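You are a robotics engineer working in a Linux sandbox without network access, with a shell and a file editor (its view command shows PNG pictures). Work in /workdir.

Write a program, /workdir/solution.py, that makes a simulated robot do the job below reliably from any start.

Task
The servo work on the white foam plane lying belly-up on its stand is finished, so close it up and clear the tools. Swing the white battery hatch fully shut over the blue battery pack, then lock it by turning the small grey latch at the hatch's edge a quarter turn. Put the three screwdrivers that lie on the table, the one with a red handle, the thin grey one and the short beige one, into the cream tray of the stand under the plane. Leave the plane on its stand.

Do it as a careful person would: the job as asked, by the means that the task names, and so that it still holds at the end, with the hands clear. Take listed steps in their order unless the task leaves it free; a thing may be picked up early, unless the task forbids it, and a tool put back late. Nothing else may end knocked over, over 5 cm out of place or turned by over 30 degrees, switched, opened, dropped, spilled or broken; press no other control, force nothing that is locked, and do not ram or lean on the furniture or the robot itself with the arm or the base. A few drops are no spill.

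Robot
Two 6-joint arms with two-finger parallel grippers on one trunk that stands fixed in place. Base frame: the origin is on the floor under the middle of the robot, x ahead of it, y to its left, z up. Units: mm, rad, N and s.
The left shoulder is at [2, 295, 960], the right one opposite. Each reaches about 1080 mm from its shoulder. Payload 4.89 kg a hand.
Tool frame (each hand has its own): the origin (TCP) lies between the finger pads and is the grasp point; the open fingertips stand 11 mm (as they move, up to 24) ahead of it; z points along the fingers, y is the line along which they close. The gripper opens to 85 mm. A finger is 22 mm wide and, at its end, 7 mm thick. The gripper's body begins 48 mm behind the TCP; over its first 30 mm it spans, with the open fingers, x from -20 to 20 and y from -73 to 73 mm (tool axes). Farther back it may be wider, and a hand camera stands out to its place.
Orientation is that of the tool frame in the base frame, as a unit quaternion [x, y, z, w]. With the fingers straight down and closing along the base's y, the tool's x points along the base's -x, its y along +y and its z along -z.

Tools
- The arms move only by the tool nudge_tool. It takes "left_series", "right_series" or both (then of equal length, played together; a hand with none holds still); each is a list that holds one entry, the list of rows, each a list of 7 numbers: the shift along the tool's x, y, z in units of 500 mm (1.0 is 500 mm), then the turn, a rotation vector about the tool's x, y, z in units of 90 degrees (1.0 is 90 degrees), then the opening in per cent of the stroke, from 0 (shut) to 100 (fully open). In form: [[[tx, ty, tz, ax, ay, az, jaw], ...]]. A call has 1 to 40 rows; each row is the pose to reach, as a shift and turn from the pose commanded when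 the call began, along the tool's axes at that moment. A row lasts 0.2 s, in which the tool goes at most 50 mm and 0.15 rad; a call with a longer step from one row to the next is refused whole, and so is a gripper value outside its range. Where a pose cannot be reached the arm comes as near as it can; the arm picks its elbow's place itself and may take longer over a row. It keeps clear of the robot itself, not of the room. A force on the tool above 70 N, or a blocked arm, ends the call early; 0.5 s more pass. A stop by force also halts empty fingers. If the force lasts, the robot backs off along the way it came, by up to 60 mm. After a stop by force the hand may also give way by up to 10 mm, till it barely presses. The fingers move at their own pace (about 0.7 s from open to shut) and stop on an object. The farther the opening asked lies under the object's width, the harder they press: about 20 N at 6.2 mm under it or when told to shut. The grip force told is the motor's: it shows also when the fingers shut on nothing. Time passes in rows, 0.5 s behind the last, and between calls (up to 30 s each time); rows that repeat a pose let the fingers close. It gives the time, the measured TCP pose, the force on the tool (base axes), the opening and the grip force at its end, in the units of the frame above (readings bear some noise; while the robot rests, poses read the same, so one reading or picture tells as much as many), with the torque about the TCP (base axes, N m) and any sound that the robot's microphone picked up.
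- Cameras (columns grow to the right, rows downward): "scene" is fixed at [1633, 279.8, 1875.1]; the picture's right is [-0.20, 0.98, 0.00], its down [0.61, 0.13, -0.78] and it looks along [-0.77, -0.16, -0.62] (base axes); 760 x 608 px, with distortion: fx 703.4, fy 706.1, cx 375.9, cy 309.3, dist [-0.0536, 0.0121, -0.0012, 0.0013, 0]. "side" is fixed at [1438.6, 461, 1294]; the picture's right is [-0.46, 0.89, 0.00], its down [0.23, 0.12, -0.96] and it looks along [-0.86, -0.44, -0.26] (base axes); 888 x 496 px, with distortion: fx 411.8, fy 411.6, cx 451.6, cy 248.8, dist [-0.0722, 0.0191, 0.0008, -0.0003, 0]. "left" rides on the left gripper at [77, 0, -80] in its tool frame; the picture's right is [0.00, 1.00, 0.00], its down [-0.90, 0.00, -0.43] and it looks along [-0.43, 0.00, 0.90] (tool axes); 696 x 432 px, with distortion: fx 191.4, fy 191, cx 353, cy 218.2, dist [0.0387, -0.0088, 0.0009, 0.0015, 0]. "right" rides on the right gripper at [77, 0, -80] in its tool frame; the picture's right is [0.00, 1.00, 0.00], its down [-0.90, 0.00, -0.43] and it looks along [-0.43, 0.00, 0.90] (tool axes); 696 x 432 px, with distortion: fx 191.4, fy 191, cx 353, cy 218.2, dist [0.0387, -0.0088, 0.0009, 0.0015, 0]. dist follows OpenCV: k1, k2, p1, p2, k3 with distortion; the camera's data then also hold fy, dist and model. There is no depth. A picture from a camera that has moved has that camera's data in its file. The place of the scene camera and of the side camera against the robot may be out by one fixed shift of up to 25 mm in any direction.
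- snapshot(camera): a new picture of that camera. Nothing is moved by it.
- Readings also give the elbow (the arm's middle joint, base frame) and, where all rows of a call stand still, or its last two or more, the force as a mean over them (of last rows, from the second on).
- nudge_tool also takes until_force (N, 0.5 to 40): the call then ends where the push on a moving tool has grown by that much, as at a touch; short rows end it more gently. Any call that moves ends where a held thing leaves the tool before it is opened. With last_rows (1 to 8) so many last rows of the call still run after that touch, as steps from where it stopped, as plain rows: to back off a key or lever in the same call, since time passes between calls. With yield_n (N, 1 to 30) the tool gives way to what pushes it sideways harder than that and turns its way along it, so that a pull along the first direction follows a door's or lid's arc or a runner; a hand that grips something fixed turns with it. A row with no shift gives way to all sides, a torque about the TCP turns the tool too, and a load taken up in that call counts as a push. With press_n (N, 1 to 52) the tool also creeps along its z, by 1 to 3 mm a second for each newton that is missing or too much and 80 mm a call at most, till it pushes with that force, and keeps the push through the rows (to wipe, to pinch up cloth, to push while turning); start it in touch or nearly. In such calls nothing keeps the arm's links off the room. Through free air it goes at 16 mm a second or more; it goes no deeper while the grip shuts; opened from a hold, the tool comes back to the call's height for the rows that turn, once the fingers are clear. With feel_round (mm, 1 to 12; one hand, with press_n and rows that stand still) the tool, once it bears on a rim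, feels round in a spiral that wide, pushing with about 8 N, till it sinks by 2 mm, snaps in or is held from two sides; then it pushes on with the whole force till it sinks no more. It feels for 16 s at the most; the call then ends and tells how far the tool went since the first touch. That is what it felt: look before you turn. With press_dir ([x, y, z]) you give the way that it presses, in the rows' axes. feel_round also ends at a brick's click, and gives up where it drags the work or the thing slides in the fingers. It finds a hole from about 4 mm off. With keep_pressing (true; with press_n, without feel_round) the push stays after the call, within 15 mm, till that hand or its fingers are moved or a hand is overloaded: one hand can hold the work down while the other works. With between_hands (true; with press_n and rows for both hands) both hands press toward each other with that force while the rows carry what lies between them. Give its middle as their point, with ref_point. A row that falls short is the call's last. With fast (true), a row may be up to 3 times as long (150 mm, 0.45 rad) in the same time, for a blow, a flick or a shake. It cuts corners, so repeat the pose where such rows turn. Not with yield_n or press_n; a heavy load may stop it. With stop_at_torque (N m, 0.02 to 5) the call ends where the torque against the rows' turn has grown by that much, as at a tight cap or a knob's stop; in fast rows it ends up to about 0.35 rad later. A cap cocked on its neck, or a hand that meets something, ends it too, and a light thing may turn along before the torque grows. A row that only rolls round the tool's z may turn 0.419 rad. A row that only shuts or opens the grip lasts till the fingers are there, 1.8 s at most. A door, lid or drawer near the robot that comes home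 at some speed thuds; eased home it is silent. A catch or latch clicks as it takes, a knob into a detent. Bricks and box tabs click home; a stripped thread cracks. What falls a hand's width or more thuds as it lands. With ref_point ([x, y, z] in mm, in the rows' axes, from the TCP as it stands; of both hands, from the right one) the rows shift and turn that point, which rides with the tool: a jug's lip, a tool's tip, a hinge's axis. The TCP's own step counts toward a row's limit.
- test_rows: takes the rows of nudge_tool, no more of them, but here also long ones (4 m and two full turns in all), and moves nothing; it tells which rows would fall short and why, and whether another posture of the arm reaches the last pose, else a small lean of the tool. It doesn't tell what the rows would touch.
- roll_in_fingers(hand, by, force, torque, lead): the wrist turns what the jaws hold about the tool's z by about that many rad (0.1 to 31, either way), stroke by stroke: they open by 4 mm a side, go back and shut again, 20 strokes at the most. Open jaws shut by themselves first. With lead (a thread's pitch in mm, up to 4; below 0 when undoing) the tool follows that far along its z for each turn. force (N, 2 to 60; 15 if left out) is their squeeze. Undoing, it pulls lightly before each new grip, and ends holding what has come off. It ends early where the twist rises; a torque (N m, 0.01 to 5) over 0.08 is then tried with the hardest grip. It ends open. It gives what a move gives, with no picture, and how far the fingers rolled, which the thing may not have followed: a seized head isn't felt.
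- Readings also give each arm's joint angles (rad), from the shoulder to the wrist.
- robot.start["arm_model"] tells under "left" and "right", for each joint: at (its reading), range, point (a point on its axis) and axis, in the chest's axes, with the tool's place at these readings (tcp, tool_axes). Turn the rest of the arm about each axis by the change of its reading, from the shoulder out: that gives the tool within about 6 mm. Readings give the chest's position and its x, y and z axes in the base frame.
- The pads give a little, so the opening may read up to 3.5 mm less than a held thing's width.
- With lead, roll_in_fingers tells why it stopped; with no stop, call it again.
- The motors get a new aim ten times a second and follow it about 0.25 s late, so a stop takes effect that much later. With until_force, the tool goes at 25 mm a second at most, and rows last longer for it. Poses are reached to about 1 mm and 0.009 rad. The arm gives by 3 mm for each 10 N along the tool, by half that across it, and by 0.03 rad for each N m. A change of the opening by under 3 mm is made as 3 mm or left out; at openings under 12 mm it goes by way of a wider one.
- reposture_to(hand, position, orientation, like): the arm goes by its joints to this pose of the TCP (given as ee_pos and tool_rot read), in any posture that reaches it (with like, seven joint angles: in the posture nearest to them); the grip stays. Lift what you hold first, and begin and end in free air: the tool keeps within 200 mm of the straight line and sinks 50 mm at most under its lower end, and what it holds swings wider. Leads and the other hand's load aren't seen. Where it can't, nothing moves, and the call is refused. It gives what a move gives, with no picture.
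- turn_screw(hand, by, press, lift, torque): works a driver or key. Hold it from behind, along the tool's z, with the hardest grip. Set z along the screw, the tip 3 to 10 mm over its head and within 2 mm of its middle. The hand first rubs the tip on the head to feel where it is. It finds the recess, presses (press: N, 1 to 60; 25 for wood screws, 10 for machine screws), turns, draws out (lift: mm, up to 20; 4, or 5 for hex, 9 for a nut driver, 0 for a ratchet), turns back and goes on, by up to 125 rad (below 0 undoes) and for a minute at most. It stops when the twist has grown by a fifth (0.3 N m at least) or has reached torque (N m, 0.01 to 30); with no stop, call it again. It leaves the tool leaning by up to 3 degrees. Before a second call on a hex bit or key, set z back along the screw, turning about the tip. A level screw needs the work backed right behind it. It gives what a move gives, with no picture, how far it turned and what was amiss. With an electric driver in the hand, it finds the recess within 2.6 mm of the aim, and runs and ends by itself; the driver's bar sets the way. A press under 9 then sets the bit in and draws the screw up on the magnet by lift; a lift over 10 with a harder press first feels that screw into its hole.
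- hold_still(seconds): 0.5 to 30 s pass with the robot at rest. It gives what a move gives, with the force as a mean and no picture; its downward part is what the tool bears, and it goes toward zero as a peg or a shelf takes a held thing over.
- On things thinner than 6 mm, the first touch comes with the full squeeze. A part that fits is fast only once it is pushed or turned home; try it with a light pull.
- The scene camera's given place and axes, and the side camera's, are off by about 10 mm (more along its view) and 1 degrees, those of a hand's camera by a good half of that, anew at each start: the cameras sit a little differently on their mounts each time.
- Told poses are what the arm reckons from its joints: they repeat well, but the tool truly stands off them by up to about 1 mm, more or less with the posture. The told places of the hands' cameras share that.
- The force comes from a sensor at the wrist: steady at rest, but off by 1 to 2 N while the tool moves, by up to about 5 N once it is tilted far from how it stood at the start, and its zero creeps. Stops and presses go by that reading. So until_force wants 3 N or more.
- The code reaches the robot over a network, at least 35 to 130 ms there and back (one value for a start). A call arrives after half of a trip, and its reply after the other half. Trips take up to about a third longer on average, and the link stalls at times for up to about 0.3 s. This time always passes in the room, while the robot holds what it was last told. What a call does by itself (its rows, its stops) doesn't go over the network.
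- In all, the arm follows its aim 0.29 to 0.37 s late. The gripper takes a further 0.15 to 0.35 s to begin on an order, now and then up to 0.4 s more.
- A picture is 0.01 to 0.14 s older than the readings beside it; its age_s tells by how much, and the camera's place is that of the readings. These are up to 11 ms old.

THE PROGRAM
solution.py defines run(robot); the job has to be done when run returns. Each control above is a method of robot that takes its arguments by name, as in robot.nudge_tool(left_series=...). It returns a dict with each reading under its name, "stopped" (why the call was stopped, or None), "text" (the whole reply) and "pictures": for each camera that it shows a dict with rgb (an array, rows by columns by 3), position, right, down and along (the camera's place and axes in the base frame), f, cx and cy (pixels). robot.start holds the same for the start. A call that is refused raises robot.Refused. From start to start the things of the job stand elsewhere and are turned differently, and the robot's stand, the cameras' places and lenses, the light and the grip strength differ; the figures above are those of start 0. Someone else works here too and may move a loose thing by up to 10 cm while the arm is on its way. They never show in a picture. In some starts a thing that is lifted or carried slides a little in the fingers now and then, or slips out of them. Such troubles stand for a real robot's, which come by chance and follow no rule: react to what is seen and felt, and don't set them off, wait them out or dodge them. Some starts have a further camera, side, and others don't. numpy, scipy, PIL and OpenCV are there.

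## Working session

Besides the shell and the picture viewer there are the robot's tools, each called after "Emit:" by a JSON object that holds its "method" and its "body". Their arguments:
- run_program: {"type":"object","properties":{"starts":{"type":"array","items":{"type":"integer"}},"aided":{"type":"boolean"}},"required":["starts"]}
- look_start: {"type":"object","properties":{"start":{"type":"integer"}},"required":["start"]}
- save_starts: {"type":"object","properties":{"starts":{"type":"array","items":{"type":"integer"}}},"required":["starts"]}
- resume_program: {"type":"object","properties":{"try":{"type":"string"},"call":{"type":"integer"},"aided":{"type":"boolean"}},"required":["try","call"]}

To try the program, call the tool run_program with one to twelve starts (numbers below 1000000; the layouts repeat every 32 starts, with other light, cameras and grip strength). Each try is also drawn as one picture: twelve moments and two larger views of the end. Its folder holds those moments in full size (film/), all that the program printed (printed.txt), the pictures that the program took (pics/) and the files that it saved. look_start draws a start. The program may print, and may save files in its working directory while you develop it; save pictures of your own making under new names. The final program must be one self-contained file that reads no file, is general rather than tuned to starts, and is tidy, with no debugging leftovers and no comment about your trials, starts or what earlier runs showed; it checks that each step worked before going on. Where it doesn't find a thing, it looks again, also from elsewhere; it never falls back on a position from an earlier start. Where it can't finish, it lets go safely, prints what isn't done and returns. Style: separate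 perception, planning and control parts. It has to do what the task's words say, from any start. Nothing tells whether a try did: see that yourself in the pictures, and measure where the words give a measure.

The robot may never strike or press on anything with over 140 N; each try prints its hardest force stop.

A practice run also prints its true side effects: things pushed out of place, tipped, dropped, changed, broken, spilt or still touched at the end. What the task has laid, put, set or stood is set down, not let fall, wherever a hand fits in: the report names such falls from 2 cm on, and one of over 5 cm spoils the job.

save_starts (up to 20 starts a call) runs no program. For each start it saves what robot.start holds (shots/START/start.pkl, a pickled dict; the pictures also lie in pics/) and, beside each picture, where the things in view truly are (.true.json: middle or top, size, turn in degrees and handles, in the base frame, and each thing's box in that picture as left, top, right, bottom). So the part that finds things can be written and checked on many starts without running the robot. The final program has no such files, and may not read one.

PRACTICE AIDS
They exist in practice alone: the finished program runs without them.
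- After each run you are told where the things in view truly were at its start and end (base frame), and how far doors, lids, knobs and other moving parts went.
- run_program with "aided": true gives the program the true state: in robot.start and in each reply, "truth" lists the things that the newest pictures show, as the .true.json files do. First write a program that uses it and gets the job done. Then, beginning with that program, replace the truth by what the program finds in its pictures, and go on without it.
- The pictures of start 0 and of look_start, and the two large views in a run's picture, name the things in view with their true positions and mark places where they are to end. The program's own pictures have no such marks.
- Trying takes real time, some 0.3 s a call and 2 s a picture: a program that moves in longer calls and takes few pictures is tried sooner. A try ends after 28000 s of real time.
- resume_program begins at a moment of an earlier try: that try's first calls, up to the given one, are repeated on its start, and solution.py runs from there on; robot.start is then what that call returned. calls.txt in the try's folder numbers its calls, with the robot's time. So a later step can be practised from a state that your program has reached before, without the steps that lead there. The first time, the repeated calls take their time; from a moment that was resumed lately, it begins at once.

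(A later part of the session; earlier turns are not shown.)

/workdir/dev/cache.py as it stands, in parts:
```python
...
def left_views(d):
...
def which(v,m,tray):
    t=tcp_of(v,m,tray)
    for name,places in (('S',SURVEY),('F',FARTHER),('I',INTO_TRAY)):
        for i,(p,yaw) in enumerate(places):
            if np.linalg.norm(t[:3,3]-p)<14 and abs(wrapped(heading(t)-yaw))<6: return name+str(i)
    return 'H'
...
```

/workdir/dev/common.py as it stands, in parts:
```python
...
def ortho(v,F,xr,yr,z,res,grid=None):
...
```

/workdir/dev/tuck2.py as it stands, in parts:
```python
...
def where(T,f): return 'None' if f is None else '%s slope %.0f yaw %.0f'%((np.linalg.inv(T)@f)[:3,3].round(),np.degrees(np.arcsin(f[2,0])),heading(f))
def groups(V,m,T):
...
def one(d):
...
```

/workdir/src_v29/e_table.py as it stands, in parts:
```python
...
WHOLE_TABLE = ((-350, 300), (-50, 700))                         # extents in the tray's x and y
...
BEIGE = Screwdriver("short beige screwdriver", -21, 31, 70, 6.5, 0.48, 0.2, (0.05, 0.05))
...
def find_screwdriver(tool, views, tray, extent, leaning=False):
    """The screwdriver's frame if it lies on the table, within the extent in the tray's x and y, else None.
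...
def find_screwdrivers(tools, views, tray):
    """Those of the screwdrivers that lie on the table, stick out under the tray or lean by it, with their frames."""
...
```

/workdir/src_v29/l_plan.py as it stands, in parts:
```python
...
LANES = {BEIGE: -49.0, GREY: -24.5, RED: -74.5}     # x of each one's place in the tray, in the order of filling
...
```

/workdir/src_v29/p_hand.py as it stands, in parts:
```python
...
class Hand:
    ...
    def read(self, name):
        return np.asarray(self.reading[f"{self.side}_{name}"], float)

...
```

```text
truly, at the start (base frame, mm): battery hatch middle [721.0, -140.0, 1166.0], turned to 80.0 degrees (shut 0.0, open 165.0); hatch latch middle [650.0, -86.0, 1131.0], turned to 90.0 degrees (shut 0.0, open 90.0); flat screwdriver middle [812.0, 293.0, 770.0], turned -82.0 degrees; parts tray middle [741.0, -72.0, 797.0], turned 168.0 degrees; fine screwdriver middle [716.0, 232.0, 768.0], turned 135.0 degrees; pocket screwdriver middle [640.0, 166.0, 766.0], turned 135.0 degrees; elevator link adjuster middle [246.0, -55.0, 1092.0], turned to 360.0 degrees (shut 0.0, open 1080.0); elevator middle [209.0, -11.0, 1068.0], turned to 3.0 degrees (shut 0.0, open 30.0); rudder link adjuster middle [255.0, 10.0, 1033.0], turned to -360.0 degrees (shut 0.0, open 1080.0); right main wheel middle [646.0, 38.0, 1200.0], turned to -0.2 degrees (shut 0.0, open 360.0); rudder middle [181.0, -3.0, 976.0], turned to -3.0 degrees (shut 0.0, open 35.0)
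truly, at the end (base frame, mm): battery hatch middle [726.0, -100.0, 1121.0], turned to -0.0 degrees (shut 0.0, open 165.0); hatch latch middle [652.0, -90.0, 1131.0], turned to 0.6 degrees (shut 0.0, open 90.0); flat screwdriver middle [680.0, -1.0, 798.0], turned -102.0 degrees; parts tray middle [741.0, -70.0, 797.0], turned 168.0 degrees; fine screwdriver middle [730.0, -7.0, 797.0], turned -101.0 degrees; pocket screwdriver middle [709.0, 17.0, 795.0], turned -99.0 degrees; left main wheel middle [603.0, -210.0, 1193.0], turned to -0.1 degrees (shut 0.0, open 360.0); right main wheel middle [646.0, 38.0, 1200.0], turned to -0.1 degrees (shut 0.0, open 360.0); elevator trim slider middle [942.0, 111.0, 815.0], slid to 0.0 (shut -9.0, open 9.0); foam trainer plane middle [589.0, -76.0, 1037.0], turned 170.0 degrees; elevator stick middle [960.0, 80.0, 831.0], turned to -0.0 degrees (shut 0.0, open 25.0); servo tester knob middle [890.0, 390.0, 785.0], turned to -120.0 degrees (shut -120.0, open 120.0); servo horn middle [849.0, 424.0, 788.0], turned to -45.0 degrees (shut 0.0, open 60.0); transmitter power switch middle [984.0, 124.0, 814.0], slid to 11.0 (shut 0.0, open 11.0); servo tester middle [884.0, 396.0, 773.0], turned 135.0 degrees; aileron gimbal middle [960.0, 80.0, 802.0], turned to 0.0 degrees (shut 0.0, open 25.0)
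truly, parts that move: battery hatch turns from 0 (shut) to 165 (open) degrees: 80 at the start, -0 to 80 on the way, -0 at the end; hatch latch turns from 0 (shut) to 90 (open) degrees: 90 at the start, 0.6 to 90 on the way, 0.6 at the end; elevator link adjuster turns from 0 (shut) to 1080 (open) degrees: 360 at the start, 360 to 360 on the way, 360 at the end; elevator turns from 0 (shut) to 30 (open) degrees: 3 at the start, 3 to 3.4 on the way, 3.4 at the end; rudder link adjuster turns from 0 (shut) to 1080 (open) degrees: -360 at the start, -360 to -360 on the way, -360 at the end; right main wheel turns from 0 (shut) to 360 (open) degrees: -0.2 at the start, -0.2 to -0.1 on the way, -0.1 at the end; rudder turns from 0 (shut) to 35 (open) degrees: -3 at the start, -3 to -3 on the way, -3 at the end; left main wheel turns from 0 (shut) to 360 (open) degrees: -0.2 at the start, -0.2 to -0.1 on the way, -0.1 at the end
The hatch is shut and locked, and the three screwdrivers lie in the tray.

start 3330: the program ran to its end; ended at 281 s after 125 calls; force stops 0; side effects: none; picture: runs/029_start3330/film.png
truly, at the start (base frame, mm): battery hatch middle [721.0, -140.0, 1166.0], turned to 80.0 degrees (shut 0.0, open 165.0); hatch latch middle [650.0, -86.0, 1131.0], turned to 90.0 degrees (shut 0.0, open 90.0); flat screwdriver middle [823.0, 315.0, 770.0], turned -37.0 degrees; parts tray middle [741.0, -72.0, 797.0], turned 168.0 degrees; fine screwdriver middle [716.0, 232.0, 768.0], turned 135.0 degrees; pocket screwdriver middle [640.0, 166.0, 766.0], turned 135.0 degrees; elevator link adjuster middle [246.0, -55.0, 1092.0], turned to 360.0 degrees (shut 0.0, open 1080.0); left main wheel middle [603.0, -210.0, 1194.0],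 turned to -0.2 degrees (shut 0.0, open 360.0); elevator middle [209.0, -11.0, 1068.0], turned to 3.0 degrees (shut 0.0, open 30.0); right main wheel middle [646.0, 38.0, 1200.0], turned to -0.2 degrees (shut 0.0, open 360.0); rudder link adjuster middle [255.0, 10.0, 1033.0], turned to -360.0 degrees (shut 0.0, open 1080.0); foam trainer plane middle [589.0, -76.0, 1037.0], turned 170.0 degrees; battery strap middle [692.0, -115.0, 1086.0], its own corners [[696.0, -130.0, 1064.0], [680.0, -127.0, 1065.0], [688.0, -88.0, 1090.0], [704.0, -91.0, 1089.0]], 79% lying open; rudder middle [181.0, -3.0, 976.0], turned to -3.0 degrees (shut 0.0, open 35.0); battery pack middle [694.0, -108.0, 1074.0], turned 170.0 degrees
truly, at the end (base frame, mm): battery hatch middle [727.0, -100.0, 1121.0], turned to -0.0 degrees (shut 0.0, open 165.0); hatch latch middle [653.0, -90.0, 1131.0], turned to 0.0 degrees (shut 0.0, open 90.0); flat screwdriver middle [676.0, 0.0, 798.0], turned -101.0 degrees; parts tray middle [738.0, -71.0, 797.0], turned 169.0 degrees; fine screwdriver middle [725.0, -7.0, 797.0], turned -102.0 degrees; pocket screwdriver middle [708.0, 15.0, 795.0], turned -103.0 degrees; left main wheel middle [603.0, -210.0, 1193.0], turned to -0.1 degrees (shut 0.0, open 360.0); right main wheel middle [646.0, 38.0, 1200.0], turned to -0.1 degrees (shut 0.0, open 360.0); elevator trim slider middle [942.0, 111.0, 815.0], slid to 0.0 (shut -9.0, open 9.0); foam trainer plane middle [589.0, -76.0, 1037.0], turned 170.0 degrees; elevator stick middle [960.0, 80.0, 831.0], turned to -0.0 degrees (shut 0.0, open 25.0); servo tester knob middle [890.0, 390.0, 785.0], turned to -120.0 degrees (shut -120.0, open 120.0); servo horn middle [849.0, 424.0, 788.0], turned to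 -45.0 degrees (shut 0.0, open 60.0); transmitter power switch middle [984.0, 124.0, 814.0], slid to 11.0 (shut 0.0, open 11.0); servo tester middle [884.0, 396.0, 773.0], turned 135.0 degrees; aileron gimbal middle [960.0, 80.0, 802.0], turned to 0.0 degrees (shut 0.0, open 25.0)
truly, parts that move: battery hatch turns from 0 (shut) to 165 (open) degrees: 80 at the start, -0 to 80 on the way, -0 at the end; hatch latch turns from 0 (shut) to 90 (open) degrees: 90 at the start, 0 to 90 on the way, 0 at the end; elevator link adjuster turns from 0 (shut) to 1080 (open) degrees: 360 at the start, 360 to 360 on the way, 360 at the end; left main wheel turns from 0 (shut) to 360 (open) degrees: -0.2 at the start, -0.2 to -0.1 on the way, -0.1 at the end; elevator turns from 0 (shut) to 30 (open) degrees: 3 at the start, 3 to 3.4 on the way, 3.4 at the end; right main wheel turns from 0 (shut) to 360 (open) degrees: -0.2 at the start, -0.2 to -0.1 on the way, -0.1 at the end; rudder link adjuster turns from 0 (shut) to 1080 (open) degrees: -360 at the start, -360 to -360 on the way, -360 at the end; rudder turns from 0 (shut) to 35 (open) degrees: -3 at the start, -3 to -3 on the way, -3 at the end
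The hatch is shut and locked, and the three screwdrivers lie in the tray.

start 3368: the program ran to its end; ended at 260 s after 107 calls; force stops 0; side effects: none; picture: runs/029_start3368/film.png
truly, at the start (base frame, mm): battery hatch middle [686.0, -105.0, 1166.0], turned to 80.0 degrees (shut 0.0, open 165.0); hatch latch middle [615.0, -51.0, 1131.0], turned to 90.0 degrees (shut 0.0, open 90.0); flat screwdriver middle [717.0, 370.0, 770.0], turned 170.0 degrees; parts tray middle [705.0, -36.0, 797.0], turned 168.0 degrees; fine screwdriver middle [681.0, 267.0, 768.0], turned 135.0 degrees; pocket screwdriver middle [605.0, 202.0, 766.0], turned 135.0 degrees; left main wheel middle [567.0, -175.0, 1194.0], turned to -0.2 degrees (shut 0.0, open 360.0); right main wheel middle [611.0, 73.0, 1200.0], turned to -0.2 degrees (shut 0.0, open 360.0); elevator link adjuster middle [211.0, -20.0, 1092.0], turned to 360.0 degrees (shut 0.0, open 1080.0); rudder link adjuster middle [219.0, 45.0, 1033.0], turned to -360.0 degrees (shut 0.0, open 1080.0); elevator middle [173.0, 25.0, 1068.0], turned to 3.0 degrees (shut 0.0, open 30.0); foam trainer plane middle [554.0, -41.0, 1037.0], turned 170.0 degrees; battery strap middle [656.0, -80.0, 1086.0], its own corners [[661.0, -94.0, 1064.0], [645.0, -92.0, 1065.0], [653.0, -53.0, 1090.0], [669.0, -56.0, 1089.0]], 79% lying open; battery pack middle [659.0, -72.0, 1074.0], turned 170.0 degrees; rudder middle [146.0, 33.0, 976.0], turned to -3.0 degrees (shut 0.0, open 35.0)
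truly, at the end (base frame, mm): battery hatch middle [691.0, -65.0, 1121.0], turned to -0.0 degrees (shut 0.0, open 165.0); hatch latch middle [617.0, -54.0, 1131.0], turned to 0.3 degrees (shut 0.0, open 90.0); flat screwdriver middle [643.0, 35.0, 798.0], turned -101.0 degrees; parts tray middle [705.0, -36.0, 797.0], turned 169.0 degrees; fine screwdriver middle [692.0, 28.0, 797.0], turned -101.0 degrees; pocket screwdriver middle [676.0, 59.0, 795.0], turned -100.0 degrees; left main wheel middle [568.0, -175.0, 1193.0], turned to -0.1 degrees (shut 0.0, open 360.0); right main wheel middle [611.0, 73.0, 1200.0], turned to -0.1 degrees (shut 0.0, open 360.0); elevator trim slider middle [907.0, 146.0, 815.0], slid to 0.0 (shut -9.0, open 9.0); foam trainer plane middle [554.0, -41.0, 1037.0], turned 170.0 degrees; elevator stick middle [925.0, 115.0, 831.0], turned to -0.0 degrees (shut 0.0, open 25.0); battery pack middle [659.0, -72.0, 1074.0], turned 170.0 degrees; servo tester knob middle [855.0, 425.0, 785.0], turned to -120.0 degrees (shut -120.0, open 120.0); servo horn middle [813.0, 459.0, 788.0], turned to -45.0 degrees (shut 0.0, open 60.0); transmitter power switch middle [949.0, 159.0, 814.0], slid to 11.0 (shut 0.0, open 11.0); battery strap middle [657.0, -80.0, 1085.0], its own corners [[661.0, -94.0, 1064.0], [645.0, -92.0, 1065.0], [653.0, -53.0, 1090.0], [669.0, -56.0, 1089.0]], 79% lying open
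truly, parts that move: battery hatch turns from 0 (shut) to 165 (open) degrees: 80 at the start, -0 to 80 on the way, -0 at the end; hatch latch turns from 0 (shut) to 90 (open) degrees: 90 at the start, 0.3 to 90 on the way, 0.3 at the end; left main wheel turns from 0 (shut) to 360 (open) degrees: -0.2 at the start, -0.2 to -0.1 on the way, -0.1 at the end; right main wheel turns from 0 (shut) to 360 (open) degrees: -0.2 at the start, -0.2 to -0.1 on the way, -0.1 at the end; elevator link adjuster turns from 0 (shut) to 1080 (open) degrees: 360 at the start, 360 to 360 on the way, 360 at the end; rudder link adjuster turns from 0 (shut) to 1080 (open) degrees: -360 at the start, -360 to -360 on the way, -360 at the end; elevator turns from 0 (shut) to 30 (open) degrees: 3 at the start, 3 to 3.4 on the way, 3.4 at the end; rudder turns from 0 (shut) to 35 (open) degrees: -3 at the start, -3 to -3 on the way, -3 at the end
The hatch is shut and locked, and the three screwdrivers lie in the tray.
```

View /workdir/runs/029_start3187/film.png

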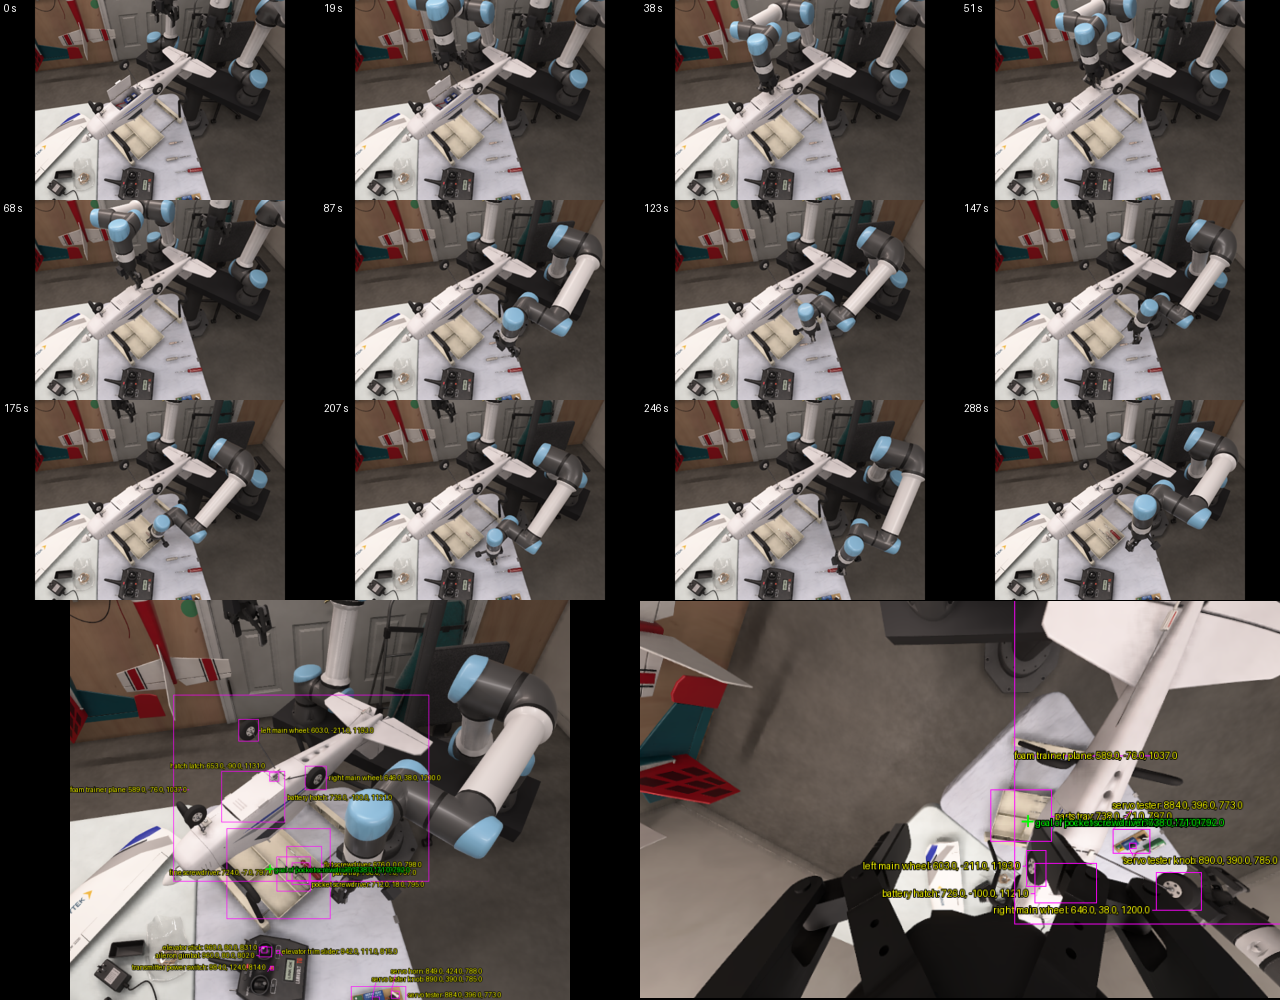

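```bash
cd /workdir && python3 dev/cache.py 'runs/029_*' | cut -c1-200; ls runs/029_start3187; sed -n 55,128p runs/029_start3187/calls.txt | cut -c1-170
```

```text
runs/029_start3012 S0 S1 S2 S3 H I0 H I0 H I0 S3 S2 S1 S0
runs/029_start3047 S0 S1 S2 S3 H I0 H I0 H I0 S3 S2 S1 S0
runs/029_start3082 S0 S1 S2 S3 H I0 H I0 H I0 S3 S2 S1 S0
runs/029_start3117 S0 S1 S2 S3 H I0 H I0 H I0 S3 S2 S1 S0
runs/029_start3152 S0 S1 S2 S3 H I0 H I0 H I0 S3 S2 S1 S0
runs/029_start3187 S0 S1 S2 S3 H S3 S2 S1 S0 H I0 I1 H I0 H I0 S3 S2 S1 S0
runs/029_start3222 S0 S1 S2 S3 H I0 H I0 H I0 S3 S2 S1 S0
runs/029_start3257 S0 S1 S2 S3 H I0 H I0 H I0 S3 S2 S1 S0
runs/029_start3292 S0 S1 S2 S3 H S3 S2 S1 S0 H I0 H I0 H I0 S3 S2 S1 S0
runs/029_start3327 S0 S1 S2 S3 H I0 H I0 H I0 S3 S2 S1 S0
runs/029_start3330 S0 S1 S2 S3 H S3 S2 S1 S0 H I0 H I0 H I0 S3 S2 S1 S0
runs/029_start3368 S0 S1 S2 S3 H I0 H I0 H I0 S3 S2 S1 S0
calls.txt
film
film.png
pics
printed.txt
solution.py
55 116.7 s nudge_tool
56 119.1 s nudge_tool
57 120.8 s nudge_tool
58 123.2 s nudge_tool
59 124.7 s nudge_tool
60 131.7 s nudge_tool
61 131.8 s snapshot
62 134.0 s nudge_tool
63 134.0 s snapshot
64 136.2 s nudge_tool
65 136.3 s snapshot
66 139.7 s nudge_tool
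67 139.8 s snapshot
68 147.1 s nudge_tool
69 147.2 s snapshot
70 150.2 s nudge_tool
71 151.8 s nudge_tool
72 156.6 s nudge_tool
73 157.8 s nudge_tool
74 159.9 s nudge_tool
75 162.1 s nudge_tool
76 166.1 s nudge_tool
77 168.4 s nudge_tool
78 169.6 s nudge_tool
79 175.0 s nudge_tool
80 176.8 s nudge_tool
81 178.5 s nudge_tool
82 180.5 s nudge_tool
83 182.2 s nudge_tool
84 182.3 s snapshot
85 184.2 s nudge_tool
86 184.2 s snapshot
87 196.4 s nudge_tool
88 196.4 s snapshot
89 199.6 s nudge_tool
90 201.1 s nudge_tool
91 202.2 s nudge_tool
92 207.2 s nudge_tool
93 208.4 s nudge_tool
94 210.7 s nudge_tool
95 213.0 s nudge_tool
96 220.3 s nudge_tool
97 222.9 s nudge_tool
98 228.4 s nudge_tool
99 230.7 s nudge_tool
100 232.5 s nudge_tool
101 234.4 s nudge_tool
102 236.2 s nudge_tool
103 236.2 s snapshot
104 241.2 s nudge_tool
105 241.3 s snapshot
106 244.6 s nudge_tool
107 246.2 s nudge_tool
108 251.1 s nudge_tool
109 252.2 s nudge_tool
110 254.6 s nudge_tool
111 256.8 s nudge_tool
112 261.2 s nudge_tool
113 263.9 s nudge_tool
114 265.0 s nudge_tool
115 270.3 s nudge_tool
116 272.2 s nudge_tool
117 274.0 s nudge_tool
118 275.9 s nudge_tool
119 277.7 s nudge_tool
120 277.8 s snapshot
121 279.6 s nudge_tool
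122 279.6 s snapshot
123 281.8 s nudge_tool
124 281.9 s snapshot
125 284.1 s nudge_tool
126 284.2 s snapshot
127 287.6 s nudge_tool
128 287.6 s snapshot
```

```bash
cd /workdir && cat > dev/repick.py <<'E'
exec(open('/workdir/dev/tuck2.py').read().split("def one(")[0])
ims=[]
for d in sys.argv[1:]:
    V,m,T=left_views(d); ks=list(V); G=groups(V,m,T)
    a=find_screwdrivers(LANES,[V[k] for k,w in G[0]],T); b=find_screwdrivers(LANES,[V[k] for k,w in G[1]],T)
    h=find_screwdriver(BEIGE,[V[ks[4]]],T,WHOLE_TABLE)
    print(d,'first',where(T,a.get(BEIGE)),'hover',where(T,h),'second',where(T,b.get(BEIGE)))
    last=[k for k in ks if which(V[k],m,T)=='I0'][-1]
    ims.append(np.hstack([ortho(V[k],T,(-220,120),(-40,340),z,1.0) for k,z in ((ks[3],-48),(ks[5],-48),(last,-18))]))
cv2.imwrite('out/repick.png',np.vstack(ims))
E
python3 dev/repick.py runs/029_start3187 runs/029_start3292 runs/029_start3330
```

```text
runs/029_start3187 first [-126.  199.  -48.] slope 0 yaw 135 hover [-127.  199.  -48.] slope 0 yaw 135 second [-75. 164. -48.] slope 0 yaw 135
runs/029_start3292 first [-127.  199.  -48.] slope 0 yaw 135 hover [-129.  202.  -48.] slope 0 yaw 136 second [-202.  134.  -48.] slope 0 yaw 135
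runs/029_start3330 first [-126.  199.  -48.] slope 0 yaw 134 hover [-125.  198.  -48.] slope 0 yaw 135 second [-211.  148.  -48.] slope 0 yaw 137
```

View /workdir/out/repick.png

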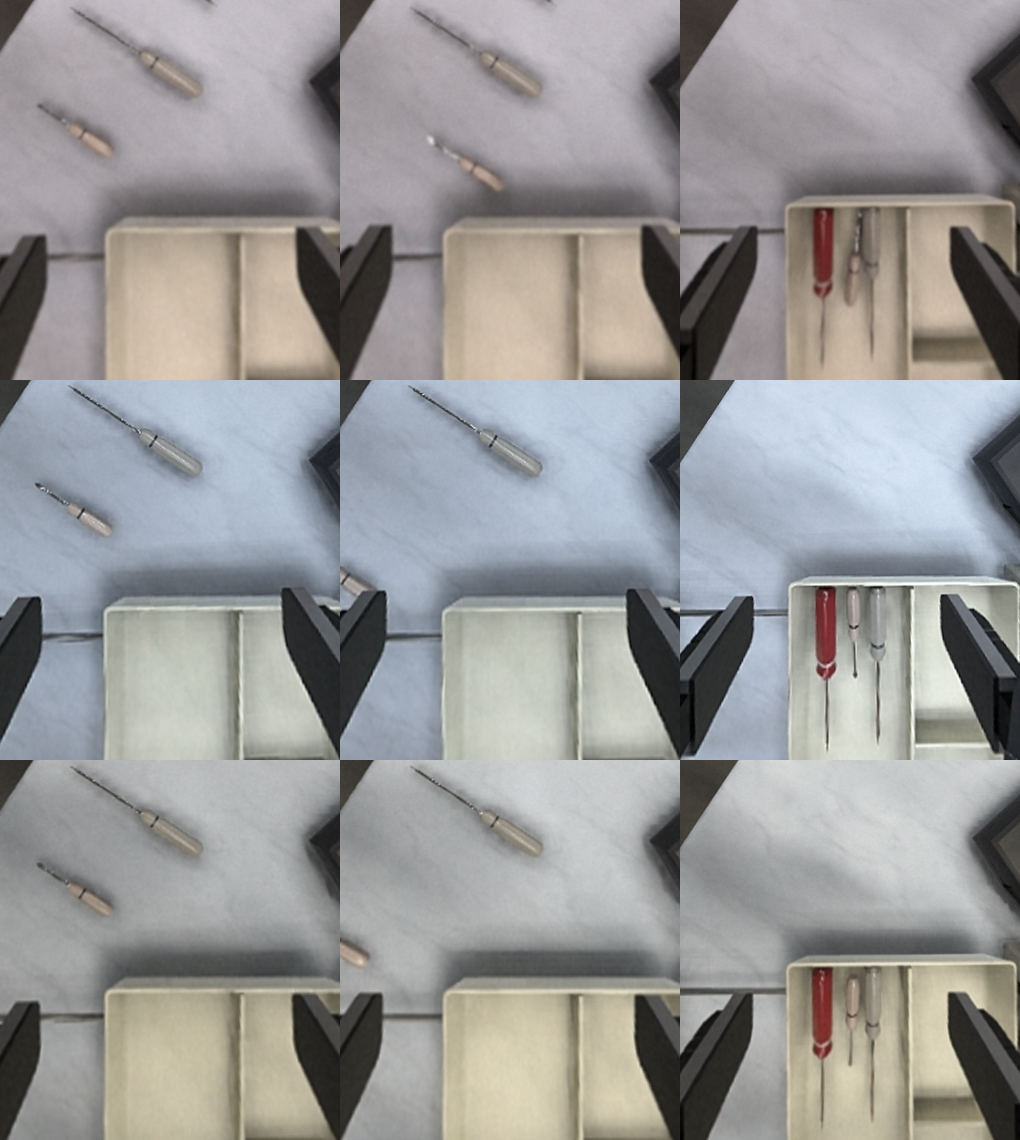

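```bash
cd /workdir && cat src/c_calib.py src/d_plane.py src/q_plane.py; sed -n 1,59p src/k_kin.py
```

```text
# ======================================================================== perception: the hand camera's mount

TOLD_MOUNT = pose((77, 0, -80.4), turned("yz", -25.47, 90))     # the camera in the tool frame, as told
PAD_TIP = 11.0                                                  # open fingertips, ahead of the TCP
STROKE = 85.0                                                   # between the open fingers


def fingertip(opening):
    """How far the fingertips stand ahead of the TCP at this opening."""
    return np.interp(opening, (0, 15, 30, 45, 60, 72, 85), (24.2, 24.0, 23.0, 21.6, 19.3, 16.0, PAD_TIP))


def pad_outline(opening):
    """The silhouette of both open finger pads as the hand's camera sees it, in the tool frame."""
    outline, half = Outline(), opening / 2
    for side in (1, -1):
        inner, outer = side * half, side * (half + 6.6)
        outline.edge((-11, inner, PAD_TIP - 32), (-11, inner, PAD_TIP - 5), (-1, -side, 0), 14)
        outline.edge((-6, inner, PAD_TIP), (6, inner, PAD_TIP), (0, -side / 2, 1), 8)
        outline.edge((11, outer, PAD_TIP - 9), (11, outer, PAD_TIP - 5), (1, side, 0), 4)
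        outline.edge((9.7, inner + side, PAD_TIP - 1.2), (9.7, outer - side, PAD_TIP - 1.2), (1, 0, 1), 6)
    return outline


def matched_rays(views):
    """Rays to the same spots of the room in pairs of views: (first view, second view, rays, rays)."""
    sift, found = cv2.SIFT_create(contrastThreshold=0.02, enable_precise_upscale=True), []
    for view in views:
        points, looks = sift.detectAndCompute(np.uint8(255 * (view.rgb.mean(axis=2) / 255) ** 0.7), None)
        if looks is not None and len(looks) > 20:
            found.append((view, np.array([p.pt for p in points]), np.sqrt(looks / looks.sum(axis=1, keepdims=True))))
    pairs = []
    for (one, at_one, looks_one), (two, at_two, looks_two) in itertools.combinations(found, 2):
        likeness = looks_one @ looks_two.T
        partner, gaps = likeness.argmax(axis=1), 1 - np.sort(likeness, axis=1)[:, -2:]
        keep = (likeness.argmax(axis=0)[partner] == np.arange(len(partner))) & (gaps[:, 1] < 0.64 * gaps[:, 0])
        keep &= np.linalg.norm(at_one - at_two[partner], axis=1) > 3
        if keep.sum() > 8 and np.linalg.norm(one.told[:3, 3] - two.told[:3, 3]) > 25:
            pairs.append((one, two, one.rays(at_one[keep]), two.rays(at_two[partner[keep]])))
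    return pairs


def ray_misses(pairs, correction):
    """By how many pixels matched rays miss each other if the camera sits off its told place by correction."""
    misses = []
    for one, two, rays_one, rays_two in pairs:
        step = np.linalg.inv(two.told @ correction) @ one.told @ correction
        essential = np.cross(step[:3, 3], step[:3, :3], axisb=0).T
        lines_two, lines_one = rays_one @ essential.T, rays_two @ essential
        size = np.sqrt((lines_two[:, :2] ** 2 + lines_one[:, :2] ** 2).sum(axis=1))
        misses.append(one.focal[0] * (rays_two * lines_two).sum(axis=1) / size)
    return np.concatenate(misses)


def find_mount(pictures, opening):
    """Where a hand's camera truly sits in the tool frame, from pictures taken with open fingers from several places.

    The pads, which stand still in the pictures, give its place; the room, which moves, gives its axes. For that the
    hand has to have shifted between the pictures, not only turned.
    """
    views = [View(picture) for picture in pictures]
    still = View(pictures[0])
    still.channels["light"], still.pose = np.mean([view.channels["light"] for view in views], axis=0), np.eye(4)
    pads, pairs = pad_outline(opening), matched_rays(views)

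    def fit_place(tool, spread):
        return climb(lambda frames: pads.score([still], frames, 0.5, 0.7, 0.5), tool, [spread] * 3 + [0] * 3)

    def about_tips(angles):
        return pose((0, 0, PAD_TIP)) @ displaced([0, 0, 0, *angles]) @ pose((0, 0, -PAD_TIP))

    shifts = np.array(list(itertools.product(range(-24, 25, 2), range(-24, 25, 2), range(-34, 35, 2))), float)
    tool, score = fit_place(pads.best([still], np.linalg.inv(TOLD_MOUNT) @ pose(shifts), 2, 1.5, 1)[0], 1.5)
    for softness in (2.0, 0.5) if pairs else ():
        def misses(angles):
            return np.r_[ray_misses(pairs, np.linalg.inv(tool @ about_tips(angles) @ TOLD_MOUNT)), angles]
        tool = tool @ about_tips(least_squares(misses, np.zeros(3), loss="cauchy", f_scale=softness).x)
        tool, score = fit_place(tool, 0.5)
    return np.linalg.inv(tool), score


def hand_view(picture, mount, opening):
    """A hand camera's picture, put at its true place and with the fingers masked out."""
    def fingers(rays):
        rays, hidden = rays @ mount[:3, :3].T, False
        for x in (-12, 0, 12):
            _, y, z = (mount[:3, 3] + rays * (x - mount[0, 3]) / np.minimum(rays[:, :1], -1e-3)).T
            beside, knuckle = np.abs(y) - opening / 2, np.maximum(fingertip(opening) - 25 - z, 0)
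            between = (beside <= -2.5 - knuckle / 3) & (z >= -44)
            hidden |= (z < fingertip(opening) + 2.5) & (beside < 10 + 1.5 * knuckle) & ~between
        return hidden

    view = View(picture).masked(fingers)
    view.pose = view.told @ np.linalg.inv(TOLD_MOUNT) @ mount
    return view


# ======================================================================== perception: plane, hatch and latch
# The plane's frame has its origin in the latch's pivot, level with the shut hatch; x points to the nose, z up.

VENTS = ((-105.5, -18.7, 10.4), (-150.0, -24.4, 7.8), (-188.0, -28.6, 6.0))     # holes in the belly: x, z, radius
HINGE = np.array([0.0, -45.3, -1.2])                                            # a point on the hatch's hinge line


def plane_outline():
    """The wire of the landing gear, the holes in the belly, the wheels' hubs and the sides of the fuselage."""
    outline = Outline()
    for side in (1, -1):
        outline.line((-21, side * 4, -5.1), (-21, side * 13, -5.1), (1.2, 0, 0), 6)
        outline.line((-21.4, side * 35, 1.7), (-27.2, side * 95, 56), (1.5, 0, 0), 8)
    for x, z, radius in VENTS:
        outline.ring((x, 0, z), (radius, 0, 0.1 * radius), (0, radius, 0), 12)
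    for side in (1, -1):
        outline.ring((-28.3, side * 117.3, 69.8), (13.6, 0, 0), (0, 0, 13.6), 12, -1)
        outline.edge((-260, side * 23.6, -45), (-190, side * 33.6, -45), (0, -side, 0), 6)
        outline.edge((-170, side * 30.6, -28), (-100, side * 38.9, -28), (0, -side, 0), 6)
        outline.edge((-80, side * 36, -12), (-35, side * 40, -12), (0, -side, 0), 4)
    return outline


def dark_spots(view, count):
    """Pixel places of the most striking round dark spots."""
    smooth = cv2.GaussianBlur(view.channels["light"], (0, 0), 4.5)
    xx, yy, xy = (cv2.Sobel(smooth, cv2.CV_32F, *order) for order in ((2, 0), (0, 2), (1, 1)))
    strength = np.where(xx > 0, xx * yy - xy * xy, 0) * view.clear
    rows, columns = np.nonzero(strength == cv2.dilate(strength, np.ones((13, 13))))
    best = np.argsort(-strength[rows, columns])[:count]
    return np.column_stack([columns[best], rows[best]])


def fit_plane(views, guess, spread=1.0):
    """The plane's frame near the guess, and how well it fits."""
    outline = plane_outline()
    guess, _ = climb(lambda frames: outline.score(views, frames, 3, 1.5), guess, spread * np.array([6, 6, 8, 3, 3, 3]))
    return climb(lambda frames: outline.score(views, frames, 1.2, 0.7, 0.4), guess, (1.5, 1.5, 2, 1, 1, 1))


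def find_plane(views):
    """The plane's frame and how well it fits. Each dark spot is tried as the first hole, at any height and turn."""
    outline, seen = plane_outline(), views[0]
    rays = seen.rays(dark_spots(seen, 20)) @ seen.pose[:3, :3].T
    rays = rays[rays[:, 2] < -0.5]
    holes = seen.pose[:3, 3] + np.concatenate([rays * drop / -rays[:, 2:] for drop in np.geomspace(150, 520, 30)])
    turns = displaced([(0, 0, 0, 0, 0, yaw) for yaw in range(0, 360, 5)]) @ pose((-VENTS[0][0], 0, -VENTS[0][1]))
    frames = (pose(holes)[:, None] @ turns).reshape(-1, 4, 4)
    frames = outline.best([seen], frames, 5, 2.5, 2000)
    return max((fit_plane(views, frame) for frame in outline.best(views, frames, 5, 2.5, 3)), key=lambda fit: fit[1])


def hatch_frame(plane, angle):
    """The plane's frame, swung about the hinge with the hatch."""
    return plane @ pose(HINGE, turned("x", angle)) @ pose(-HINGE)


def hatch_angle(views, plane):
    """How far the hatch stands open, in degrees, by its free edge, its two ends and its slots."""
    outline = Outline()
    for first, last in ((14, 58), (100, 142)):
        outline.edge((first, 43.6, 0), (last, 43.6, 0), (0, -1, 0), 10)
    outline.edge((9.3, -15, -1), (9.3, 41, -1), (1, 0, 0), 10).edge((146, -15, -1), (146, 41, -1), (-1, 0, 0), 10)
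    for x in (111.3, 119.3, 127.3):
        outline.line((x, -14, 0), (x, 14, 0), (1.8, 0, 0), 3)
    angles = np.arange(-5, 170, 0.5)
    frames = np.array([hatch_frame(plane, angle) for angle in angles])
    scores = [np.nan_to_num(np.tanh(np.abs(outline.contrasts(view, frames, 1.2, 0.7)) / 0.12)) for view in views]
    return angles[np.mean(scores, axis=(0, 2)).argmax()]


def latch_angle(views, plane):
    """How far the grey latch's tongue is turned away from the hatch, in degrees: 0 is locked, 90 is open."""
    tongue = Outline().line((8, 0, 1.5), (16, 0, 1.5), (0, 5.2, 0), 9)
    tongue.edge((17.2, -4, 1.5), (17.2, 4, 1.5), (1, 0, 0), 9)
    angles = np.arange(-30, 120, 0.5)
    turns = displaced([(0, 0, 0, 0, 0, angle) for angle in angles])
    off_the_gap = np.abs(apply(turns, tongue.points)[..., 0] - 6.7) > 4
    contrasts = np.nan_to_num([np.tanh(tongue.contrasts(view, plane @ turns, 1.0, 0.7) / 0.25) for view in views])
    return angles[((contrasts.mean(axis=0) * off_the_gap).sum(axis=1) / (off_the_gap.sum(axis=1) + 2)).argmax()]


# ======================================================================== control: shutting and locking the hatch

LOOKOUTS = ((500, -170, 1320), (430, -330, 1340), (430, -20, 1330))     # high over the space in front of the robot
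ABOVE_BELLY = (0, -10, 135)                                             # in the plane's frame, clear of its wheels
FIN_HEIGHT, FIN_WIDTH = 7.5, 4.0                                        # the latch's fin, where it is pinched


def over(plane, point, yaw):
    """The TCP at a point of the plane's frame, with the fingers toward its belly."""
    return plane @ pose(point, fingers_down(yaw))


def locate_plane(hand):
    """Find the plane from high up, then measure it from nearer. Gives its frame and the near views."""
    hand.snapshot()
    for lookout in LOOKOUTS:
        for shift, yaw in ((-30, 180), (0, 135), (20, 90)):
            hand.travel(pose(np.add(lookout, (shift, 0, 0)), fingers_down(yaw)))
            hand.snapshot()
        plane, fit = find_plane(hand.calibrate()[-3:])
        if hand.calibrated and fit > 0.25:
            break
    else:
        raise Trouble("the plane was not found")
    hand.obstacles = plane_bulk(plane)
    for point, yaw in (((-35, -5, 135), 150), (ABOVE_BELLY, 220), ((20, -30, 135), 270)):
        hand.travel(over(plane, point, yaw))
        hand.snapshot()
        views = hand.calibrate()[-3:]
        plane, _ = fit_plane(views, plane)
        hand.obstacles = plane_bulk(plane)
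    return plane, views


def inspect_belly(hand, plane):
    """Look at the hatch and the latch from close by. Gives the plane's frame, measured anew, and the views."""
    hand.grip = STROKE
    for _ in range(2):
        views = []
        for point, yaw in (((20, 0, 70), 180), ((65, 0, 65), 180), ((35, 10, 80), 270)):
            hand.travel(over(plane, point, yaw))
            views.append(hand.look())
        measured, fit = fit_plane(views, plane, 0.5)
        if fit > 0.2:
            return measured, views
        hand.travel(over(plane, ABOVE_BELLY, 220))
        plane, _ = locate_plane(hand)
    raise Trouble("the plane was lost from sight")


def swing_hatch(hand, plane, angle):
    """Push the hatch over with the shut fingers and press it home lightly. Gives the height at which it was felt."""
    def pushing(degrees):
        touch = apply(hatch_frame(np.eye(4), degrees), HINGE + (45, 62, 3))
        return over(plane, touch + (0, -11, fingertip(0)), 270)

    overhang = max(HINGE[1] - apply(hatch_frame(np.eye(4), angle), (0, 44, 10))[1], 0)
    behind = pushing(86) @ pose((10 + overhang, 0, 0))
    hand.grip = 0
    hand.move([plane @ at_height(np.linalg.inv(plane) @ behind, 130)])
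    hand.move([behind], 20)
    hand.move([pushing(degrees) for degrees in range(86, 12, -5)])
    felt = hand.feel([pushing(12), pushing(-6)], 2, until_force=4)
    height = (np.linalg.inv(plane) @ hand.pose())[2, 3] - fingertip(0)
    hand.move([hand.pose() @ pose((0, 0, -50))])
    return height if felt else None


def shut_hatch(hand, plane, views):
    """Swing the hatch shut. Gives the plane's frame and the close views that show it shut."""
    for _ in range(3):
        height = swing_hatch(hand, plane, hatch_angle(views, plane))
        plane, views = inspect_belly(hand, plane)
        if height is not None and abs(height) < 5 and hatch_angle(views, plane) < 3:
            return plane, views
    raise Trouble("the hatch would not shut")


def turn_latch(hand, plane, angle):
    """Pinch the latch by its fin and turn it by this angle, so that the tongue lies over the hatch.

    A pinch that is too wide has caught the flat tongue under the fin; one that shuts has passed over the fin.
    """
    def astride(degrees, above):
        return over(plane, (0, 0, above + fingertip(0)), 180 + degrees)

    height, hand.grip = FIN_HEIGHT, 22
    hand.move([astride(angle, 45), astride(angle, 20)], exact=True)
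    for _ in range(3):
        if hand.feel([astride(angle, height)], 2, until_force=4):
            break
        excess = hand.set_grip(0) - FIN_WIDTH
        if abs(excess) < 3:
            hand.feel([astride(0.5, height)], 3, 0.06, stop_at_torque=0.2)
            break
        hand.set_grip(22)
        height += 3 * np.sign(excess)
    hand.set_grip(22)
    hand.move([hand.pose() @ pose((0, 0, -40))], 20)


def lock_latch(hand, plane, views):
    """Give the latch its quarter turn. Gives the plane's frame and the close views that show it locked."""
    for _ in range(3):
        angle = latch_angle(views, plane)
        turn_latch(hand, plane, 90 if angle > 80 else angle)
        plane, views = inspect_belly(hand, plane)
        if latch_angle(views, plane) < 5:
            return plane, views
    raise Trouble("the latch would not turn")


def withdraw(hand, plane):
    """Open the fingers a little, in case they hold the latch, and take the hand up and away from the plane."""
    if hand.grip == 0:
        hand.set_grip(22)
    hand.move([at_height(hand.pose(), max(hand.pose()[2, 3], plane[2, 3] + 80))])
    hand.travel(over(plane, ABOVE_BELLY, 220))
    hand.travel(pose(LOOKOUTS[1], fingers_down(180)))


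# ======================================================================== planning: the arm and the room it has

FLAT = 1e5                                                          # a ball of this radius stands for a flat face


class ArmModel:
    """An arm's kinematics and bulk, from the description that the robot gives at the start."""

    # The hand as capsules in the tool frame: two ends and a radius.
    HAND = [((0, 0, -262), (0, 0, -105), 44), ((0, -40, -62), (0, 40, -62), 26),
            ((40, 0, -110), (78, 0, -86), 24), ((-45, 0, -120), (-45, 0, -100), 25)]

    def __init__(self, start, side):
        model = start["arm_model"][side]
        chest = pose(start["chest position"], np.array(start["chest axes"]).T)
        self.moving = [i for i, axis in enumerate(model["axis"]) if np.linalg.norm(axis) > 0.5]
        self.points = apply(chest, np.array(model["point"])[self.moving])
        self.axes = unit(np.array(model["axis"])[self.moving] @ chest[:3, :3].T)
        self.rest = np.array(model["at"])[self.moving]
        self.low, self.high = (np.array(model["range"])[self.moving] + [0.06, -0.06]).T
        self.low[2] = 0.3                                           # keep the elbow bent
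        self.tool = chest @ pose(model["tcp"], np.array(model["tool_axes"]).T)
        self.spin = np.array([np.cross(np.eye(3), axis) for axis in self.axes])
        shoulder, elbow, wrist, knee = self.points[1:5]
        upper_end = elbow + self.axes[1] * ((shoulder - elbow) @ self.axes[1])
        hub = apply(self.tool, (0, 0, -242))
        # Each capsule: the link that carries it, two ends and a radius.
        capsules = [(1, shoulder, upper_end, 50), (2, upper_end, elbow, 58), (2, elbow, wrist, 42),
                    (3, wrist + 22 * unit(wrist - knee), knee, 43), (4, knee + 20 * unit(knee - hub), hub, 43)]
        capsules += [(5, apply(self.tool, a), apply(self.tool, b), radius) for a, b, radius in self.HAND]
        self.carriers = [c[0] for c in capsules]
        self.ends = np.array([c[1:3] for c in capsules])
        self.radii = np.array([c[3] for c in capsules], float)

    def links(self, joints):
        """How each link has moved from where it was at the start."""
        angles = (joints - self.rest)[:, None, None]
        turns = np.eye(3) + np.sin(angles) * self.spin + (1 - np.cos(angles)) * self.spin @ self.spin
        steps = pose(self.points - np.einsum("nij,nj->ni", turns, self.points), turns)
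        return np.array(list(itertools.accumulate(steps, np.matmul)))

    def solve(self, target, joints):
        """The joint angles next to the given ones that reach the target, or None."""
        for _ in range(25):
            links = self.links(joints)
            tool = links[-1] @ self.tool
            twist = Rotation.from_matrix(target[:3, :3] @ tool[:3, :3].T).as_rotvec()
            error = np.r_[(target[:3, 3] - tool[:3, 3]) / 300, twist]
            if np.abs(error).max() < 1e-3:
                return joints if np.all((joints > self.low) & (joints < self.high)) else None
            axes = np.einsum("nij,nj->ni", links[:, :3, :3], self.axes)
            points = np.einsum("nij,nj->ni", links[:, :3, :3], self.points) + links[:, :3, 3]
            jacobian = np.hstack([np.cross(axes, tool[:3, 3] - points) / 300, axes]).T
            step = jacobian.T @ np.linalg.solve(jacobian @ jacobian.T + 1e-4 * np.eye(6), error)
            joints = joints + step * min(1.0, 0.4 / np.abs(step).max())
        return None
```

```bash
cd /workdir && python3 - <<'E'
import ast,re
s=open('solution.py').read(); t=ast.parse(s)
names=[]
for n in ast.walk(t):
    if isinstance(n,(ast.FunctionDef,ast.ClassDef)): names.append(n.name)
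for n in t.body:
    if isinstance(n,ast.Assign):
        for x in ast.walk(n.targets[0]):
            if isinstance(x,ast.Name): names.append(x.id)
    if isinstance(n,(ast.Import,ast.ImportFrom)): names+= [a.asname or a.name for a in n.names]
print('used once only:',[n for n in set(names) if len(re.findall(r'\b'+n+r'\b',s))<2])
print(re.findall(r'.*\b(?:open\(|pickle|np\.load|imread|imwrite|sleep|trial|debug|TODO).*',s))
print(re.findall(r'.*print\(.*',s))
E
for s in 3187 3292 3330; do sed -n 52,60p runs/029_start$s/calls.txt | tr '\n' ';'; echo; done
```

```text
used once only: []
[]
['        print("Not done:", line)', '        print("The hatch is shut and locked, and the three screwdrivers lie in the tray.")']
52 109.5 s nudge_tool;53 110.7 s nudge_tool;54 115.6 s nudge_tool;55 116.7 s nudge_tool;56 119.1 s nudge_tool;57 120.8 s nudge_tool;58 123.2 s nudge_tool;59 124.7 s nudge_tool;60 131.7 s nudge_tool;
52 114.1 s nudge_tool;53 118.8 s nudge_tool;54 120.0 s nudge_tool;55 122.2 s nudge_tool;56 124.6 s nudge_tool;57 126.2 s nudge_tool;58 133.2 s nudge_tool;59 133.3 s snapshot;60 135.6 s nudge_tool;
52 106.0 s nudge_tool;53 107.1 s nudge_tool;54 111.9 s nudge_tool;55 113.0 s nudge_tool;56 115.1 s nudge_tool;57 117.4 s nudge_tool;58 118.9 s nudge_tool;59 121.5 s nudge_tool;60 121.5 s snapshot;
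```

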